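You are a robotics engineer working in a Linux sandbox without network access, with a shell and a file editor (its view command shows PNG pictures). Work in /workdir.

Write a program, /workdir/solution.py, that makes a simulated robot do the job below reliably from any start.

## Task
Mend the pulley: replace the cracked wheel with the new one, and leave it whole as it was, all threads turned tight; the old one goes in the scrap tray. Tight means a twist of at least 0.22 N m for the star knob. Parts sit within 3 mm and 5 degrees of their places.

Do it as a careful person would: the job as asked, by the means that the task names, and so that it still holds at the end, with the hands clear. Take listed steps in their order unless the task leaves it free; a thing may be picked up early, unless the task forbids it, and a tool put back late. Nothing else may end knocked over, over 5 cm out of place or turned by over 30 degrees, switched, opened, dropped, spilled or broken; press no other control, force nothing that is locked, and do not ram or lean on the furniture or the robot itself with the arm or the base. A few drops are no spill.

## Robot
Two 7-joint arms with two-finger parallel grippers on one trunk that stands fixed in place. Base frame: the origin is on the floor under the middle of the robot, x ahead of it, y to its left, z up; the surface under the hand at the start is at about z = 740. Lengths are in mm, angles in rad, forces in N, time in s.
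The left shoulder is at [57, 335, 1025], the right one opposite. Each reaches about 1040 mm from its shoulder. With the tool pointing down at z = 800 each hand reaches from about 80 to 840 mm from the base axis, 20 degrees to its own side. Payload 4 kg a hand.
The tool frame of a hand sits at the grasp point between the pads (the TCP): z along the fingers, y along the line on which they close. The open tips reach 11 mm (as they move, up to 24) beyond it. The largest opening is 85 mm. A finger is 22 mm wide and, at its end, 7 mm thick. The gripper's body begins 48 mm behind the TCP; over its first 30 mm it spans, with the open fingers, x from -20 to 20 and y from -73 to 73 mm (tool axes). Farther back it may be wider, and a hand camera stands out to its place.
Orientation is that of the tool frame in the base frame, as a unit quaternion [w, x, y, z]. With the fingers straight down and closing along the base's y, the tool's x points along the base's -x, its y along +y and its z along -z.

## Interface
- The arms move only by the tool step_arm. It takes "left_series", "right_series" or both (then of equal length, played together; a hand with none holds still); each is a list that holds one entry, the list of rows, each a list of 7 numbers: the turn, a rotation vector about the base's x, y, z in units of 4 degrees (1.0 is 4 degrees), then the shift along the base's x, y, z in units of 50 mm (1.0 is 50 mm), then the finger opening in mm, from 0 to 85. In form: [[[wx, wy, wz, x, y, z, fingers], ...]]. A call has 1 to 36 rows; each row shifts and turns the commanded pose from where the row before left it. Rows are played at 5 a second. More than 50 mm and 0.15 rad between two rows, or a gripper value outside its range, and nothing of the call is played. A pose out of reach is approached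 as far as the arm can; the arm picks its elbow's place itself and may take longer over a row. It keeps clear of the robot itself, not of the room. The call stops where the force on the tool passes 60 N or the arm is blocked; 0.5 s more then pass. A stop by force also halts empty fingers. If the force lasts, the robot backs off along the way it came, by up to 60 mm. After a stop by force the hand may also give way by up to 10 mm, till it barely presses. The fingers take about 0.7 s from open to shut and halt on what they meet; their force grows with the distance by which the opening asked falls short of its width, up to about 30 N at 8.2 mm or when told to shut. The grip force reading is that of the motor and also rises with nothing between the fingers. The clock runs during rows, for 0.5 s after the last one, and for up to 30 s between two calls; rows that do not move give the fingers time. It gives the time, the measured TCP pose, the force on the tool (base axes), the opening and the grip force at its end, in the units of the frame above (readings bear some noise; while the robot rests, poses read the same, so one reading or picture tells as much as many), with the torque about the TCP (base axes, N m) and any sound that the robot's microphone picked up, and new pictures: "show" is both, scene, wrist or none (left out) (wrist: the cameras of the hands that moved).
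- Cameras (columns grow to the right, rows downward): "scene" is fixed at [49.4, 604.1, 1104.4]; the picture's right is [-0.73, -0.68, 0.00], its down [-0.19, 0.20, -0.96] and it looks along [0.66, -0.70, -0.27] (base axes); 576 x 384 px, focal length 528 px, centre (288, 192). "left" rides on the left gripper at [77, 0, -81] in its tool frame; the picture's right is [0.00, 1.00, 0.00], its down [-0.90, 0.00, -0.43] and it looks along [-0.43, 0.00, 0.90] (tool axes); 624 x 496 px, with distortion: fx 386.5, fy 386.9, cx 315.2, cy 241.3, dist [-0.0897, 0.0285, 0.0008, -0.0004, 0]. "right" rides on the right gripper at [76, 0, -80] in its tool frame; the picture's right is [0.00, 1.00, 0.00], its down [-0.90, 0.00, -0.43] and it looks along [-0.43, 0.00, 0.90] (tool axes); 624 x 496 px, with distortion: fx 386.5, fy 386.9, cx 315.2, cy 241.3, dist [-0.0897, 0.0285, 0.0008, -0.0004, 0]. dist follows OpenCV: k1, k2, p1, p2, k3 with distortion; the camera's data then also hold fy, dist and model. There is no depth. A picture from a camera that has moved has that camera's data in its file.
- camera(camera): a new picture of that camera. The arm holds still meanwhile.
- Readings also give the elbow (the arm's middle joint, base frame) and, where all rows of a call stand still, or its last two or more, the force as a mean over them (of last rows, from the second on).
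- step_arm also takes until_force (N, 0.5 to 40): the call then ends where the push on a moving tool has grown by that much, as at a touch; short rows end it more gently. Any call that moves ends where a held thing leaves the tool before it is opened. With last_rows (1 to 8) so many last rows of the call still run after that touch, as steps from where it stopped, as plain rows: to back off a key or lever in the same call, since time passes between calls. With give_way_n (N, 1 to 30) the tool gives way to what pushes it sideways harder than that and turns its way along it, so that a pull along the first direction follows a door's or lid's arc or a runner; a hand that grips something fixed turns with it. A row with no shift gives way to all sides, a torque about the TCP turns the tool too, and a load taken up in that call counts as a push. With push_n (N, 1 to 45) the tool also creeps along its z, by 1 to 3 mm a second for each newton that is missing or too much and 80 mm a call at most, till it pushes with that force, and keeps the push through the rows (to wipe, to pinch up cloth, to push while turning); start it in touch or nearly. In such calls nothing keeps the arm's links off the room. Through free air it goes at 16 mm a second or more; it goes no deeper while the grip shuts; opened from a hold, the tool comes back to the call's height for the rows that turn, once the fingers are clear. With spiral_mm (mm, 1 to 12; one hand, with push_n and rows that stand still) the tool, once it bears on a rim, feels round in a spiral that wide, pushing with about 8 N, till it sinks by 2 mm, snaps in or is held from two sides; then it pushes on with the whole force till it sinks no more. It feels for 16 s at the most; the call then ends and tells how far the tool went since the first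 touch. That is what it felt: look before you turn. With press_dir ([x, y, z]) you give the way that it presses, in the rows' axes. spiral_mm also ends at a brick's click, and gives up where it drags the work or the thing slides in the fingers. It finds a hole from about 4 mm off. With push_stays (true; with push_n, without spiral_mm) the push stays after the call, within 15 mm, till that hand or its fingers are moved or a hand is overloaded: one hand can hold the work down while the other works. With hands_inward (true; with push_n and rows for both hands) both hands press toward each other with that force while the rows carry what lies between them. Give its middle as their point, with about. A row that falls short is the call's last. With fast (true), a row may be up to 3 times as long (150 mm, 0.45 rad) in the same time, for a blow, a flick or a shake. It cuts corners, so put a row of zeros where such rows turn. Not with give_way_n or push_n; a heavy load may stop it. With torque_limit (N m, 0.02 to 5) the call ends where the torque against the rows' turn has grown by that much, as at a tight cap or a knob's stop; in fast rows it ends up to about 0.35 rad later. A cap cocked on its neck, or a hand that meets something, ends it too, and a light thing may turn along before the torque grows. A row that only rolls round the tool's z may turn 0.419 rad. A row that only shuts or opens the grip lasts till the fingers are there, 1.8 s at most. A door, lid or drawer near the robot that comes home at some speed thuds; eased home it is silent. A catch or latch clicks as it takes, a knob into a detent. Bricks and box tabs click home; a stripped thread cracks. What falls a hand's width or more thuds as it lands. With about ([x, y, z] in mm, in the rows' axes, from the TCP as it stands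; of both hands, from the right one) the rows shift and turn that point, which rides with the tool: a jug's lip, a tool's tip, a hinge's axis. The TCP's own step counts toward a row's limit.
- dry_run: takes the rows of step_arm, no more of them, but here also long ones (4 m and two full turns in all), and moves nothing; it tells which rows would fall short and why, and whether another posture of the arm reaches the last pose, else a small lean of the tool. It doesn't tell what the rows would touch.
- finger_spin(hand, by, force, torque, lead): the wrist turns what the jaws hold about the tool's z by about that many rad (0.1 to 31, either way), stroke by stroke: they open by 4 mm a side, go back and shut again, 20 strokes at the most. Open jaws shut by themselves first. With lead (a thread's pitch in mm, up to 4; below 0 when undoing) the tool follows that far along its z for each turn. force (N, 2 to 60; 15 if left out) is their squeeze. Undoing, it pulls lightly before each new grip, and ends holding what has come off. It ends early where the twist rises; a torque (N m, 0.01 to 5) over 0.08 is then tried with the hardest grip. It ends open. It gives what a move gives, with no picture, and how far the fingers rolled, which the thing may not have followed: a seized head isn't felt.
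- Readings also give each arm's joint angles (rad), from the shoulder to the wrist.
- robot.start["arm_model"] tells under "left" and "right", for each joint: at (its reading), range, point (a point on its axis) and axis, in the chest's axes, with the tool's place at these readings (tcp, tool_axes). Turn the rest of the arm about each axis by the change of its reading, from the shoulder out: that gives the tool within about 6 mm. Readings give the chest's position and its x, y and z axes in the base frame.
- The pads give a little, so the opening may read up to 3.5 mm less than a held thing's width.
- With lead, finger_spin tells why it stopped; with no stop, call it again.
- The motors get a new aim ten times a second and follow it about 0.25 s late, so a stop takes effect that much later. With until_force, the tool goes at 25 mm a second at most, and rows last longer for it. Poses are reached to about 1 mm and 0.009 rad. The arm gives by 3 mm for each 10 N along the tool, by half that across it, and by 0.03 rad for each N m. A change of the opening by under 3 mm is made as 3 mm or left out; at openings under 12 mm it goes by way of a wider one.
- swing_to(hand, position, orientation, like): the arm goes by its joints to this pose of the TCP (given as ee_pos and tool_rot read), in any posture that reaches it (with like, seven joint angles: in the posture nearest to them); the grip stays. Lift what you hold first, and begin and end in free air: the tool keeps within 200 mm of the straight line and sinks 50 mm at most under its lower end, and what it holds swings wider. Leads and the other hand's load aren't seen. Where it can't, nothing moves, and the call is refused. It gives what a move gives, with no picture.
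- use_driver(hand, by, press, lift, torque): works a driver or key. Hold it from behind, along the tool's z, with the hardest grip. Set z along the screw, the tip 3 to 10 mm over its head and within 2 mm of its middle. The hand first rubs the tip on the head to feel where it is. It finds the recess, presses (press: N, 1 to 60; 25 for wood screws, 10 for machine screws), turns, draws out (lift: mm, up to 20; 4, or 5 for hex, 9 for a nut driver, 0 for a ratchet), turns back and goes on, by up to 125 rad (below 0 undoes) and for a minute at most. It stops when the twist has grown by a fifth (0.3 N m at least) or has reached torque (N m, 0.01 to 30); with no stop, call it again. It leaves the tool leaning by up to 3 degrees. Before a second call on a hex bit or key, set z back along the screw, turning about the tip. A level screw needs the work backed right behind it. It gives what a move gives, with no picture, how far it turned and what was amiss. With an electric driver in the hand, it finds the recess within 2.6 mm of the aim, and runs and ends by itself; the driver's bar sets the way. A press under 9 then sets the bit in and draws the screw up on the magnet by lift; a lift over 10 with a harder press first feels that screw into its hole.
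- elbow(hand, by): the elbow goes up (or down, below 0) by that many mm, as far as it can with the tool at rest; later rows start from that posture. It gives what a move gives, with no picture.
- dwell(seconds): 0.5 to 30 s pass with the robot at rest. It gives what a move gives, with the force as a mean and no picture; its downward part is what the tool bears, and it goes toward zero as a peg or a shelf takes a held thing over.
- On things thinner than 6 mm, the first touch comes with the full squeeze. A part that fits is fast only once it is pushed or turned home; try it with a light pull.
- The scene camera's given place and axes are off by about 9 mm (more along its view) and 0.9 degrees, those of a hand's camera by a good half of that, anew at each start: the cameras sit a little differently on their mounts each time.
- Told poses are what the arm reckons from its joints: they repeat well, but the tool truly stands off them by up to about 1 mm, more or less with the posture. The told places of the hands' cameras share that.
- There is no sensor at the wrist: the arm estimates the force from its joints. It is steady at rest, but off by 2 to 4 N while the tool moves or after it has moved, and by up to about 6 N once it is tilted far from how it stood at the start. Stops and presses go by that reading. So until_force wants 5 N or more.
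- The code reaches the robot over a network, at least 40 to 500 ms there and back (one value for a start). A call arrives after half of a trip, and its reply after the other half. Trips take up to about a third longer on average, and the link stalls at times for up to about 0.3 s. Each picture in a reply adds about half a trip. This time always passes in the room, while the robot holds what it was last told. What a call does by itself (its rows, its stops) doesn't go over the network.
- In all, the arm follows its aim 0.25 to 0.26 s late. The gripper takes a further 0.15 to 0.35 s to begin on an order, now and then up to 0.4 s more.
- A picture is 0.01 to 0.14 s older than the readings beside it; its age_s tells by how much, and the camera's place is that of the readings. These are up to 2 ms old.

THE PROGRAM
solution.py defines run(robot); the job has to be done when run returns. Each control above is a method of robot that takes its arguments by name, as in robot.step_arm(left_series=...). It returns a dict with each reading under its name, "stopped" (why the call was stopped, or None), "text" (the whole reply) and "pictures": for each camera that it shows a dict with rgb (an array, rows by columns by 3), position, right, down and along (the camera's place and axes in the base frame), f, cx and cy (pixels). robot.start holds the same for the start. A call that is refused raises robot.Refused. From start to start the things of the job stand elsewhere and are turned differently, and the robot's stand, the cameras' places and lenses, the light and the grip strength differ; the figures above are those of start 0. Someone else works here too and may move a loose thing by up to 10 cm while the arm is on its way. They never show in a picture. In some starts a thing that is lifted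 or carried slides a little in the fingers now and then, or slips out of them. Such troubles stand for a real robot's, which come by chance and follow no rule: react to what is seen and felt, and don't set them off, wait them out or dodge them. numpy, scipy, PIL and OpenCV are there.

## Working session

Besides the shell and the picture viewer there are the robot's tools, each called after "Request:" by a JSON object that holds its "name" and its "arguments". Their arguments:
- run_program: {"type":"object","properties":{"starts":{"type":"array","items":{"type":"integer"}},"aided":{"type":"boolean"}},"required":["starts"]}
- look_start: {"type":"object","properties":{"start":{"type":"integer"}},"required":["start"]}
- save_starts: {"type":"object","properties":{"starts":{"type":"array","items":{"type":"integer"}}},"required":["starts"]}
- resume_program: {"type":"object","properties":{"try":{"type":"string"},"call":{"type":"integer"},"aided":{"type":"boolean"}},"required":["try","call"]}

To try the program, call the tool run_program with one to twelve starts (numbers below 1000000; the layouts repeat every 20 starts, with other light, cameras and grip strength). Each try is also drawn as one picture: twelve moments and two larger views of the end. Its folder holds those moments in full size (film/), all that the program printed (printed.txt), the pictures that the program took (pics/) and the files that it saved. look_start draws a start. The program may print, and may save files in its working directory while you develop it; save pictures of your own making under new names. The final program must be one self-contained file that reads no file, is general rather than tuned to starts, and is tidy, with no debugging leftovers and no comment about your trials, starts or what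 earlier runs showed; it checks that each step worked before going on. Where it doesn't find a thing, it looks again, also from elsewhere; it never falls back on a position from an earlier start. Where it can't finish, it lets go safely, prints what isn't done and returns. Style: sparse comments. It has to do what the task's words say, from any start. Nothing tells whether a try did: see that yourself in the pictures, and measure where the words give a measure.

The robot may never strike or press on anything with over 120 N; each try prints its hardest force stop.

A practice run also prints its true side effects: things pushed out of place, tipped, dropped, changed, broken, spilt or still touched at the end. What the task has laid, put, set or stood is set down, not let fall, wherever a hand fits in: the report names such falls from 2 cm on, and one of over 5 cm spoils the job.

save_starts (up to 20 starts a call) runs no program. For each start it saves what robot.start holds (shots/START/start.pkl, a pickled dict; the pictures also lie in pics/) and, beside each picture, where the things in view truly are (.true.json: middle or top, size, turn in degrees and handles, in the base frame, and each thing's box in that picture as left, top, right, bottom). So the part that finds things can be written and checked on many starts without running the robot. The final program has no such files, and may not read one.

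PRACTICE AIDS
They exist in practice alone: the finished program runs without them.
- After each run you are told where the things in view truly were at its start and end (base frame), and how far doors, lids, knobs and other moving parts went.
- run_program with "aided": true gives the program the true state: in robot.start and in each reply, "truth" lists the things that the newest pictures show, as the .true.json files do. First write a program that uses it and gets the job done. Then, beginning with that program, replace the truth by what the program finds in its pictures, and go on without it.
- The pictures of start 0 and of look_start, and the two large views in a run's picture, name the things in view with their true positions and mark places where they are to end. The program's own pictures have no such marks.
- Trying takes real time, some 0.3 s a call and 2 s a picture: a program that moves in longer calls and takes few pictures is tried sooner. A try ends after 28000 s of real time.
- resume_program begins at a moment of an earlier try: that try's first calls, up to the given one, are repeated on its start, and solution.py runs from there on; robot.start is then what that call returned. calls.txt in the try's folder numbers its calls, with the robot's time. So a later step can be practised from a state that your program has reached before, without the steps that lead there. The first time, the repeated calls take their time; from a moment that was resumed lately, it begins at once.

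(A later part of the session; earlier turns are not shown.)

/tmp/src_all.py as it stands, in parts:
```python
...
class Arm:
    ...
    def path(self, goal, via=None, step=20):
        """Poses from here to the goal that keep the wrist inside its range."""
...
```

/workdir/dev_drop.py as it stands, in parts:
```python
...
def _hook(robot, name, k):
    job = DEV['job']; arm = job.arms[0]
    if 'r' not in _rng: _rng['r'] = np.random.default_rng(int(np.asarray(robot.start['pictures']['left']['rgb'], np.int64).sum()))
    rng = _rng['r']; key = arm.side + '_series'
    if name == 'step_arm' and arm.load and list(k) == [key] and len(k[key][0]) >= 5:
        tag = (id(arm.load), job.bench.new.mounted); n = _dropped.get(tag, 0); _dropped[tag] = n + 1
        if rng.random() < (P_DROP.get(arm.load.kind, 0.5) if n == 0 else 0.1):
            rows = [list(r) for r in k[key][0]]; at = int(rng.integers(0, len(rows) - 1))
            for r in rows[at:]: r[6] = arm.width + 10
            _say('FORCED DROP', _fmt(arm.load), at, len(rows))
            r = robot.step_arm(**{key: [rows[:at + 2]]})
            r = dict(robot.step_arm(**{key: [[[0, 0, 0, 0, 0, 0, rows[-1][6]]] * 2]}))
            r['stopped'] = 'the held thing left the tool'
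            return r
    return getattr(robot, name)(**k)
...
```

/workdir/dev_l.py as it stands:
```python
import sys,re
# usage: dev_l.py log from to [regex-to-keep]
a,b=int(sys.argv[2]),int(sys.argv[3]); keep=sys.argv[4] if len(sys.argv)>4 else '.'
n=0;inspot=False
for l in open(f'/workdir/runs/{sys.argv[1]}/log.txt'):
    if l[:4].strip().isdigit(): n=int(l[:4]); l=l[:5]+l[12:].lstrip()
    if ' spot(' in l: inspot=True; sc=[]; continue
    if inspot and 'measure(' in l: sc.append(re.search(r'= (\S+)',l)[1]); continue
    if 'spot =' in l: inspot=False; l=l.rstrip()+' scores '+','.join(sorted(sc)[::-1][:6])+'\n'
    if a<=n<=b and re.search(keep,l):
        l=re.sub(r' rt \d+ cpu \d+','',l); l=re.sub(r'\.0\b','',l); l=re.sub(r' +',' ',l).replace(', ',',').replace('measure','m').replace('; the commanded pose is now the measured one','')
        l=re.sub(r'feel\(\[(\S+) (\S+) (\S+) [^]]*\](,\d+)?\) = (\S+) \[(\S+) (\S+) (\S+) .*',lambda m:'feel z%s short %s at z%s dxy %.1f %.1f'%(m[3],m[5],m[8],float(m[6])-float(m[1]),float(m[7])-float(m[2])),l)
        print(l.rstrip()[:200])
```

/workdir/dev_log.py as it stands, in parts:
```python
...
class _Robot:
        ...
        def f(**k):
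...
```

Request:
{"name": "run_program", "arguments": {"starts": [20,21,22,23,24,26,27,31,30,37,35,36], "aided": true}}

```text
start 20: the program ran to its end; ended at 1178 s after 530 calls; force stops 0; side effects: none; picture: runs/014_start20/film.png
truly, at the start (base frame, mm): side plate middle [645.0, 90.0, 796.0], turned -90.0 degrees; hanger middle [645.0, 90.0, 824.0], turned -90.0 degrees; wheel middle [645.0, 148.0, 764.0], turned -90.0 degrees; spacer middle [645.0, 148.0, 798.0], turned -90.0 degrees; wheel middle [643.0, 301.0, 756.0], turned -154.0 degrees; star knob middle [645.0, 148.0, 819.0], turned -90.0 degrees; star knob middle [645.0, 32.0, 819.0], turned -90.0 degrees; cracked wheel middle [645.0, 32.0, 764.0], turned -90.0 degrees; scrap tray top [640.0, -200.0, 744.0], turned -90.0 degrees; locking comb middle [560.0, 545.0, 763.0], turned 0.0 degrees; pulley frame middle [645.0, 90.0, 780.0], turned -90.0 degrees; scrap tray middle [640.0, -200.0, 757.0], turned -90.0 degrees
truly, at the end (base frame, mm): side plate middle [541.0, 89.0, 746.0], turned -90.0 degrees; hanger middle [466.0, 89.0, 761.0], turned -90.0 degrees; wheel middle [644.0, 148.0, 764.0], turned -90.0 degrees; thrust ring middle [644.0, 148.0, 784.0], turned -90.0 degrees; spacer middle [500.0, 240.0, 744.0], turned -90.0 degrees; wheel middle [643.0, 301.0, 756.0], turned -154.0 degrees; spacer middle [499.0, -61.0, 744.0], turned -90.0 degrees; star knob middle [562.0, 259.0, 752.0], turned -96.0 degrees; star knob middle [571.0, -92.0, 752.0], turned -112.0 degrees; cracked wheel middle [644.0, -33.0, 764.0], turned -105.0 degrees; scrap tray top [640.0, -200.0, 744.0], turned -90.0 degrees; scrap tray middle [640.0, -200.0, 757.0], turned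 -90.0 degrees
ew wheel; put on the thrust ring; put on the side plate; put on the spacer; put on the spacer; put on the hanger; put on and tighten a star knob; put on and tighten a star knob; check the scrap tray.

start 21: the program ran to its end; ended at 2488 s after 1073 calls; force stops 0; side effects: none; picture: runs/014_start21/film.png
truly, at the start (base frame, mm): side plate middle [695.0, 140.0, 796.0], turned -90.0 degrees; hanger middle [695.0, 140.0, 824.0], turned -90.0 degrees; wheel middle [695.0, 198.0, 764.0], turned -90.0 degrees; spacer middle [695.0, 198.0, 798.0], turned -90.0 degrees; wheel middle [755.0, 421.0, 756.0], turned 42.0 degrees; star knob middle [695.0, 198.0, 819.0], turned -90.0 degrees; star knob middle [695.0, 82.0, 819.0], turned -90.0 degrees; cracked wheel middle [695.0, 82.0, 764.0], turned -90.0 degrees; scrap tray top [690.0, -150.0, 744.0], turned -90.0 degrees; pulley frame middle [695.0, 140.0, 780.0], turned -90.0 degrees; scrap tray middle [690.0, -150.0, 757.0], turned -90.0 degrees; locking comb middle [610.0, 595.0, 763.0], turned 0.0 degrees
truly, at the end (base frame, mm): side plate middle [596.0, 140.0, 746.0], turned -90.0 degrees; hanger middle [531.0, 143.0, 761.0], turned -91.0 degrees; wheel middle [695.0, 198.0, 764.0], turned -90.0 degrees; thrust ring middle [695.0, 198.0, 784.0], turned -90.0 degrees; spacer middle [550.0, 290.0, 744.0], turned -84.0 degrees; wheel middle [755.0, 421.0, 756.0], turned 42.0 degrees; thrust ring middle [686.0, -30.0, 744.0], turned -75.0 degrees; spacer middle [550.0, -9.0, 744.0], turned -90.0 degrees; star knob middle [620.0, 320.0, 752.0], turned -82.0 degrees; star knob middle [619.0, -42.0, 752.0], turned -100.0 degrees; cracked wheel middle [696.0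, 13.0, 764.0], turned -97.0 degrees; scrap tray top [690.0, -150.0, 744.0], turned -90.0 degrees; scrap tray middle [690.0, -150.0, 757.0], turned -90.0 degrees; locking comb middle [610.0, 595.0, 763.0], turned 0.0 degrees
he measured one.
The hand is not clear yet: the right arm was stopped: stopped in row 3 (right hand): the arm was blocked (upper arm on something outside); the commanded pose is now the measured one.

start 22: the program ran to its end; ended at 1855 s after 847 calls; force stops 0; side effects: none; picture: runs/014_start22/film.png
truly, at the start (base frame, mm): side plate middle [545.0, 40.0, 796.0], turned -90.0 degrees; hanger middle [545.0, 40.0, 824.0], turned -90.0 degrees; wheel middle [545.0, 98.0, 764.0], turned -90.0 degrees; spacer middle [545.0, 98.0, 798.0], turned -90.0 degrees; wheel middle [615.0, 339.0, 756.0], turned -117.0 degrees; spacer middle [545.0, -18.0, 798.0], turned -90.0 degrees; star knob middle [545.0, 98.0, 819.0], turned -90.0 degrees; star knob middle [545.0, -18.0, 819.0], turned -90.0 degrees; cracked wheel middle [545.0, -18.0, 764.0], turned -90.0 degrees; scrap tray top [540.0, -250.0, 744.0], turned -90.0 degrees; scrap tray middle [540.0, -250.0, 757.0], turned -90.0 degrees; pulley frame middle [545.0, 40.0, 780.0], turned -90.0 degrees; leaflet middle [818.0, -5.0, 873.0], turned -77.0 degrees; locking comb middle [460.0, 495.0, 763.0], turned 0.0 degrees
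truly, at the end (base frame, mm): side plate middle [545.0, 41.0, 796.0], turned -90.0 degrees; hanger middle [545.0, 41.0, 824.0], turned -91.0 degrees; wheel middle [545.0, 99.0, 764.0], turned -90.0 degrees; spacer middle [546.0, 98.0, 798.0], turned -76.0 degrees; wheel middle [545.0, -17.0, 764.0], turned -106.0 degrees; star knob middle [545.0, 99.0, 819.0], turned -139.0 degrees; star knob middle [544.0, -17.0, 818.0], turned 129.0 degrees; cracked wheel middle [541.0, -250.0, 760.0], turned -107.0 degrees; scrap tray top [540.0, -250.0, 744.0], turned -90.0 degrees; locking comb middle [460.0, 495.0, 763.0], turned 0.0 degrees; scrap tray middle [540.0, -250.0, 757.0], turned -90.0 degrees; pulley frame middle [545.0, 41.0, 780.0], turned -90.0 degrees
plate slipped out of the fingers.
Trying again: the cracked wheel slipped out of the fingers.
Trying again: the spacer slipped out of the fingers.
Trying again: the hanger slipped out of the fingers.

start 23: the program ran to its end; ended at 1979 s after 1118 calls; force stops 0; side effects: none; picture: runs/014_start23/film.png
truly, at the start (base frame, mm): side plate middle [645.0, 90.0, 796.0], turned -90.0 degrees; hanger middle [645.0, 90.0, 824.0], turned -90.0 degrees; wheel middle [645.0, 148.0, 764.0], turned -90.0 degrees; spacer middle [645.0, 148.0, 798.0], turned -90.0 degrees; wheel middle [650.0, 296.0, 756.0], turned -171.0 degrees; spacer middle [645.0, 32.0, 798.0], turned -90.0 degrees; star knob middle [645.0, 148.0, 819.0], turned -90.0 degrees; star knob middle [645.0, 32.0, 819.0], turned -90.0 degrees; cracked wheel middle [645.0, 32.0, 764.0], turned -90.0 degrees; scrap tray top [640.0, -200.0, 744.0], turned -90.0 degrees; scrap tray middle [640.0, -200.0, 757.0], turned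 -90.0 degrees; pulley frame middle [645.0, 90.0, 780.0], turned -90.0 degrees
truly, at the end (base frame, mm): side plate middle [645.0, 90.0, 796.0], turned -91.0 degrees; hanger middle [646.0, 90.0, 824.0], turned -90.0 degrees; wheel middle [645.0, 148.0, 764.0], turned -92.0 degrees; wheel middle [645.0, 32.0, 764.0], turned -170.0 degrees; star knob middle [645.0, 148.0, 819.0], turned -127.0 degrees; star knob middle [644.0, 32.0, 818.0], turned 148.0 degrees; cracked wheel middle [640.0, -187.0, 760.0], turned -91.0 degrees; scrap tray top [640.0, -201.0, 744.0], turned -90.0 degrees; scrap tray middle [640.0, -201.0, 757.0], turned -90.0 degrees
eel slipped out of the fingers.
Trying again: the thrust ring slipped out of the fingers.
Trying again: the side plate slipped out of the fingers.
Trying again: the hanger slipped out of the fingers.

start 24: the program ran to its end; ended at 2440 s after 811 calls; force stops 0; side effects: none; picture: runs/014_start24/film.png
truly, at the start (base frame, mm): side plate middle [595.0, 40.0, 796.0], turned -90.0 degrees; hanger middle [595.0, 40.0, 824.0], turned -90.0 degrees; wheel middle [595.0, 98.0, 764.0], turned -90.0 degrees; spacer middle [595.0, 98.0, 798.0], turned -90.0 degrees; wheel middle [565.0, 264.0, 756.0], turned -18.0 degrees; spacer middle [595.0, -18.0, 798.0], turned -90.0 degrees; star knob middle [595.0, 98.0, 819.0], turned -90.0 degrees; star knob middle [595.0, -18.0, 819.0], turned -90.0 degrees; cracked wheel middle [595.0, -18.0, 764.0], turned -90.0 degrees; scrap tray top [590.0, -250.0, 744.0], turned -90.0 degrees; scrap tray middle [590.0, -250.0, 757.0], turned -90.0 degrees; pulley frame middle [595.0, 40.0, 780.0], turned -90.0 degrees; leaflet middle [801.0, 107.0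, 873.0], turned -92.0 degrees; locking comb middle [510.0, 495.0, 763.0], turned 0.0 degrees
truly, at the end (base frame, mm): side plate middle [491.0, 40.0, 746.0], turned -89.0 degrees; hanger middle [415.0, 39.0, 761.0], turned -90.0 degrees; wheel middle [594.0, 98.0, 764.0], turned -90.0 degrees; thrust ring middle [594.0, 98.0, 784.0], turned -90.0 degrees; spacer middle [441.0, 180.0, 744.0], turned -89.0 degrees; wheel middle [565.0, 264.0, 756.0], turned -18.0 degrees; thrust ring middle [586.0, -130.0, 744.0], turned -90.0 degrees; spacer middle [450.0, -110.0, 744.0], turned -105.0 degrees; star knob middle [489.0, 210.0, 752.0], turned -144.0 degrees; star knob middle [520.0, -135.0, 752.0], turned -36.0 degrees; cracked wheel middle [593.0, -51.0, 792.0], turned -95.0 degrees; scrap tray top [590.0, -250.0, 744.0], turned -90.0 degrees; locking comb middle [510.0, 495.0, 763.0], turned 0.0 degrees; scrap tray middle [590.0, -250.0, 757.0], turned -90.0 degrees
 the scrap tray.
The hand is not clear yet: the right arm was stopped: stopped in row 3 (right hand): the arm was blocked (upper arm on something outside); the commanded pose is now the measured one.

start 26: the program ran to its end; ended at 2062 s after 1079 calls; force stops 0; side effects: none; picture: runs/014_start26/film.png
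truly, at the start (base frame, mm): side plate middle [595.0, 90.0, 796.0], turned -90.0 degrees; hanger middle [595.0, 90.0, 824.0], turned -90.0 degrees; wheel middle [595.0, 148.0, 764.0], turned -90.0 degrees; spacer middle [595.0, 148.0, 798.0], turned -90.0 degrees; wheel middle [623.0, 401.0, 756.0], turned -134.0 degrees; spacer middle [595.0, 32.0, 798.0], turned -90.0 degrees; star knob middle [595.0, 148.0, 819.0], turned -90.0 degrees; star knob middle [595.0, 32.0, 819.0], turned -90.0 degrees; cracked wheel middle [595.0, 32.0, 764.0], turned -90.0 degrees; scrap tray top [590.0, -200.0, 744.0], turned -90.0 degrees; pulley frame middle [595.0, 90.0, 780.0], turned -90.0 degrees; scrap tray middle [590.0, -200.0, 757.0], turned -90.0 degrees; leaflet middle [862.0, 175.0, 873.0], turned -76.0 degrees; locking comb middle [510.0, 545.0, 763.0], turned 0.0 degrees
truly, at the end (base frame, mm): side plate middle [595.0, 91.0, 796.0], turned -91.0 degrees; hanger middle [595.0, 91.0, 824.0], turned -90.0 degrees; wheel middle [596.0, 148.0, 764.0], turned -91.0 degrees; spacer middle [595.0, 149.0, 798.0], turned -74.0 degrees; wheel middle [595.0, 33.0, 764.0], turned -159.0 degrees; spacer middle [594.0, 33.0, 798.0], turned -89.0 degrees; star knob middle [595.0, 149.0, 819.0], turned -165.0 degrees; star knob middle [594.0, 33.0, 818.0], turned -46.0 degrees; cracked wheel middle [590.0, -200.0, 760.0], turned -91.0 degrees; scrap tray top [590.0, -200.0, 744.0], turned -90.0 degrees; locking comb middle [510.0, 545.0, 763.0], turned 0.0 degrees; scrap tray middle [590.0, -200.0, 757.0], turned -90.0 degrees; pulley frame middle [595.0, 91.0, 780.0], turned -90.0 degrees
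 slipped out of the fingers.
Trying again: the thrust ring slipped out of the fingers.
Trying again: the side plate slipped out of the fingers.
Trying again: the star knob slipped out of the fingers.

start 27: the program ran to its end; ended at 704 s after 310 calls; force stops 0; side effects: none; picture: runs/014_start27/film.png
truly, at the start (base frame, mm): side plate middle [595.0, -10.0, 796.0], turned -90.0 degrees; hanger middle [595.0, -10.0, 824.0], turned -90.0 degrees; wheel middle [595.0, 48.0, 764.0], turned -90.0 degrees; spacer middle [595.0, 48.0, 798.0], turned -90.0 degrees; wheel middle [552.0, 210.0, 756.0], turned -144.0 degrees; spacer middle [595.0, -68.0, 798.0], turned -90.0 degrees; star knob middle [595.0, 48.0, 819.0], turned -90.0 degrees; star knob middle [595.0, -68.0, 819.0], turned -90.0 degrees; cracked wheel middle [595.0, -68.0, 764.0], turned -90.0 degrees; scrap tray top [590.0, -300.0, 744.0], turned -90.0 degrees; pulley frame middle [595.0, -10.0, 780.0], turned -90.0 degrees; leaflet middle [849.0, 76.0, 873.0], turned -93.0 degrees; locking comb middle [510.0, 445.0, 763.0], turned 0.0 degrees; scrap tray middle [590.0, -300.0, 757.0], turned -90.0 degrees
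truly, at the end (base frame, mm): side plate middle [596.0, -10.0, 796.0], turned -90.0 degrees; hanger middle [529.0, -11.0, 760.0], turned -90.0 degrees; wheel middle [596.0, 48.0, 764.0], turned -90.0 degrees; spacer middle [596.0, 48.0, 798.0], turned -91.0 degrees; wheel middle [600.0, 273.0, 756.0], turned -137.0 degrees; spacer middle [595.0, -68.0, 798.0], turned -90.0 degrees; star knob middle [485.0, 146.0, 752.0], turned -82.0 degrees; star knob middle [520.0, -186.0, 752.0], turned 176.0 degrees; cracked wheel middle [596.0, -68.0, 764.0], turned -90.0 degrees; pulley frame middle [596.0, -10.0, 780.0], turned -90.0 degrees; leaflet middle [849.0, 76.0, 873.0], turned -93.0 degrees; scrap tray middle [590.0, -300.0, 757.0], turned -90.0 degrees
CRASH
kages/numpy/_core/_methods.py", line 47, in _amin
    return umr_minimum(a, axis, None, out, keepdims, initial, where)
ValueError: zero-size array to reduction operation minimum which has no identity

start 31: the program ran to its end; ended at 648 s after 319 calls; force stops 0; side effects: pb spacer1 on the floor; picture: runs/014_start31/film.png
truly, at the start (base frame, mm): side plate middle [695.0, 140.0, 796.0], turned -90.0 degrees; hanger middle [695.0, 140.0, 824.0], turned -90.0 degrees; wheel middle [695.0, 198.0, 764.0], turned -90.0 degrees; spacer middle [695.0, 198.0, 798.0], turned -90.0 degrees; wheel middle [874.0, 371.0, 756.0], turned -81.0 degrees; spacer middle [695.0, 82.0, 798.0], turned -90.0 degrees; star knob middle [695.0, 198.0, 819.0], turned -90.0 degrees; star knob middle [695.0, 82.0, 819.0], turned -90.0 degrees; cracked wheel middle [695.0, 82.0, 764.0], turned -90.0 degrees; scrap tray top [690.0, -150.0, 744.0], turned -90.0 degrees; scrap tray middle [690.0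, -150.0, 757.0], turned -90.0 degrees; pulley frame middle [695.0, 140.0, 780.0], turned -90.0 degrees; locking comb middle [610.0, 595.0, 763.0], turned 0.0 degrees
truly, at the end (base frame, mm): side plate middle [695.0, 140.0, 796.0], turned -90.0 degrees; hanger middle [515.0, 139.0, 761.0], turned -90.0 degrees; wheel middle [695.0, 198.0, 764.0], turned -90.0 degrees; spacer middle [549.0, 290.0, 744.0], turned -89.0 degrees; wheel middle [874.0, 371.0, 756.0], turned -81.0 degrees; star knob middle [621.0, 320.0, 752.0], turned -78.0 degrees; star knob middle [620.0, -40.0, 752.0], turned -102.0 degrees; cracked wheel middle [696.0, 82.0, 764.0], turned -90.0 degrees; pulley frame middle [695.0, 140.0, 780.0], turned -90.0 degrees; leaflet middle [978.0, 80.0, 873.0], turned -80.0 degrees; locking comb middle [610.0, 595.0, 763.0], turned 0.0 degrees
CRASH
kages/numpy/_core/_methods.py", line 47, in _amin
    return umr_minimum(a, axis, None, out, keepdims, initial, where)
ValueError: zero-size array to reduction operation minimum which has no identity

start 30: the program ran to its end; ended at 1354 s after 482 calls; force stops 1, the hardest at 61 N; side effects: pb knob1 on the floor; picture: runs/014_start30/film.png
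truly, at the start (base frame, mm): side plate middle [595.0, 40.0, 796.0], turned -90.0 degrees; hanger middle [595.0, 40.0, 824.0], turned -90.0 degrees; wheel middle [595.0, 98.0, 764.0], turned -90.0 degrees; spacer middle [595.0, 98.0, 798.0], turned -90.0 degrees; wheel middle [563.0, 280.0, 756.0], turned 5.0 degrees; spacer middle [595.0, -18.0, 798.0], turned -90.0 degrees; star knob middle [595.0, 98.0, 819.0], turned -90.0 degrees; star knob middle [595.0, -18.0, 819.0], turned -90.0 degrees; cracked wheel middle [595.0, -18.0, 764.0], turned -90.0 degrees; scrap tray top [590.0, -250.0, 744.0], turned -90.0 degrees; scrap tray middle [590.0, -250.0, 757.0], turned -90.0 degrees; pulley frame middle [595.0, 40.0, 780.0], turned -90.0 degrees
truly, at the end (base frame, mm): side plate middle [595.0, 41.0, 796.0], turned -90.0 degrees; hanger middle [595.0, 41.0, 824.0], turned -90.0 degrees; wheel middle [595.0, 99.0, 764.0], turned -90.0 degrees; wheel middle [563.0, 280.0, 756.0], turned 5.0 degrees; star knob middle [595.0, 99.0, 819.0], turned -90.0 degrees; star knob middle [183.0, -272.0, 18.0], turned -63.0 degrees; cracked wheel middle [594.0, -17.0, 764.0], turned -90.0 degrees; scrap tray middle [590.0, -250.0, 757.0], turned -90.0 degrees
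ew wheel; put on the thrust ring; put on the side plate; put on the spacer; put on the spacer; put on the hanger; put on and tighten a star knob; put on and tighten a star knob; check the scrap tray.

start 37: the program ran to its end; ended at 1582 s after 766 calls; force stops 0; side effects: none; picture: runs/014_start37/film.png
truly, at the start (base frame, mm): side plate middle [695.0, 40.0, 796.0], turned -90.0 degrees; hanger middle [695.0, 40.0, 824.0], turned -90.0 degrees; wheel middle [695.0, 98.0, 764.0], turned -90.0 degrees; thrust ring middle [695.0, 98.0, 784.0], turned -90.0 degrees; spacer middle [695.0, 98.0, 798.0], turned -90.0 degrees; wheel middle [691.0, 290.0, 756.0], turned -6.0 degrees; spacer middle [695.0, -18.0, 798.0], turned -90.0 degrees; star knob middle [695.0, 98.0, 819.0], turned -90.0 degrees; star knob middle [695.0, -18.0, 819.0], turned -90.0 degrees; cracked wheel middle [695.0, -18.0, 764.0], turned -90.0 degrees; scrap tray top [690.0, -250.0, 744.0], turned -90.0 degrees; scrap tray middle [690.0, -250.0, 757.0], turned -90.0 degrees; pulley frame middle [695.0, 40.0, 780.0], turned -90.0 degrees; locking comb middle [610.0, 495.0, 763.0], turned 0.0 degrees; leaflet middle [892.0, 131.0, 873.0], turned -86.0 degrees
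truly, at the end (base frame, mm): side plate middle [599.0, 39.0, 746.0], turned -90.0 degrees; hanger middle [521.0, 39.0, 761.0], turned -90.0 degrees; wheel middle [696.0, 99.0, 764.0], turned -90.0 degrees; thrust ring middle [695.0, 98.0, 784.0], turned -90.0 degrees; spacer middle [551.0, 188.0, 744.0], turned -90.0 degrees; wheel middle [664.0, 25.0, 763.0], turned -5.0 degrees; thrust ring middle [694.0, -109.0, 744.0], turned 92.0 degrees; spacer middle [549.0, -111.0, 744.0], turned -102.0 degrees; star knob middle [622.0, 219.0, 752.0], turned -63.0 degrees; star knob middle [620.0, -140.0, 752.0], turned -105.0 degrees; cracked wheel middle [690.0, -251.0, 760.0], turned -118.0 degrees; locking comb middle [610.0, 495.0, 763.0], turned 0.0 degrees; scrap tray middle [690.0, -250.0, 757.0], turned -90.0 degrees
ew wheel; put on the thrust ring; put on the side plate; put on the spacer; put on the spacer; put on the hanger; put on and tighten a star knob; put on and tighten a star knob; check the scrap tray.

start 35: the program ran to its end; ended at 2323 s after 1081 calls; force stops 0; side effects: none; picture: runs/014_start35/film.png
truly, at the start (base frame, mm): side plate middle [695.0, -10.0, 796.0], turned -90.0 degrees; hanger middle [695.0, -10.0, 824.0], turned -90.0 degrees; wheel middle [695.0, 48.0, 764.0], turned -90.0 degrees; spacer middle [695.0, 48.0, 798.0], turned -90.0 degrees; wheel middle [758.0, 177.0, 756.0], turned 172.0 degrees; spacer middle [695.0, -68.0, 798.0], turned -90.0 degrees; star knob middle [695.0, 48.0, 819.0], turned -90.0 degrees; star knob middle [695.0, -68.0, 819.0], turned -90.0 degrees; cracked wheel middle [695.0, -68.0, 764.0], turned -90.0 degrees; scrap tray top [690.0, -300.0, 744.0], turned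 -90.0 degrees; scrap tray middle [690.0, -300.0, 757.0], turned -90.0 degrees; pulley frame middle [695.0, -10.0, 780.0], turned -90.0 degrees
truly, at the end (base frame, mm): side plate middle [695.0, -9.0, 796.0], turned -90.0 degrees; hanger middle [695.0, -9.0, 824.0], turned -91.0 degrees; wheel middle [695.0, 49.0, 764.0], turned -90.0 degrees; spacer middle [696.0, 49.0, 798.0], turned -96.0 degrees; wheel middle [694.0, -67.0, 764.0], turned 143.0 degrees; star knob middle [695.0, 49.0, 819.0], turned 159.0 degrees; star knob middle [694.0, -67.0, 818.0], turned 157.0 degrees; cracked wheel middle [691.0, -302.0, 760.0], turned -116.0 degrees; scrap tray top [690.0, -302.0, 744.0], turned -89.0 degrees; scrap tray middle [690.0, -302.0, 757.0], turned -89.0 degrees
d wheel slipped out of the fingers.
Trying again: no hand can get at the cracked wheel.
Trying again: the new wheel slipped out of the fingers.
Trying again: the star knob slipped out of the fingers.

start 36: the program ran to its end; ended at 1457 s after 792 calls; force stops 0; side effects: none; picture: runs/014_start36/film.png
truly, at the start (base frame, mm): side plate middle [545.0, 40.0, 796.0], turned -90.0 degrees; hanger middle [545.0, 40.0, 824.0], turned -90.0 degrees; wheel middle [545.0, 98.0, 764.0], turned -90.0 degrees; spacer middle [545.0, 98.0, 798.0], turned -90.0 degrees; wheel middle [403.0, 172.0, 756.0], turned 77.0 degrees; spacer middle [545.0, -18.0, 798.0], turned -90.0 degrees; star knob middle [545.0, 98.0, 819.0], turned -90.0 degrees; star knob middle [545.0, -18.0, 819.0], turned -90.0 degrees; cracked wheel middle [545.0, -18.0, 764.0], turned -90.0 degrees; scrap tray top [540.0, -250.0, 744.0], turned -90.0 degrees; leaflet middle [707.0, 117.0, 873.0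], turned -89.0 degrees; locking comb middle [460.0, 495.0, 763.0], turned 0.0 degrees; scrap tray middle [540.0, -250.0, 757.0], turned -90.0 degrees; pulley frame middle [545.0, 40.0, 780.0], turned -90.0 degrees
truly, at the end (base frame, mm): 
ew wheel; put on the thrust ring; put on the side plate; put on the spacer; put on the spacer; put on the hanger; put on and tighten a star knob; put on and tighten a star knob; check the scrap tray.
```

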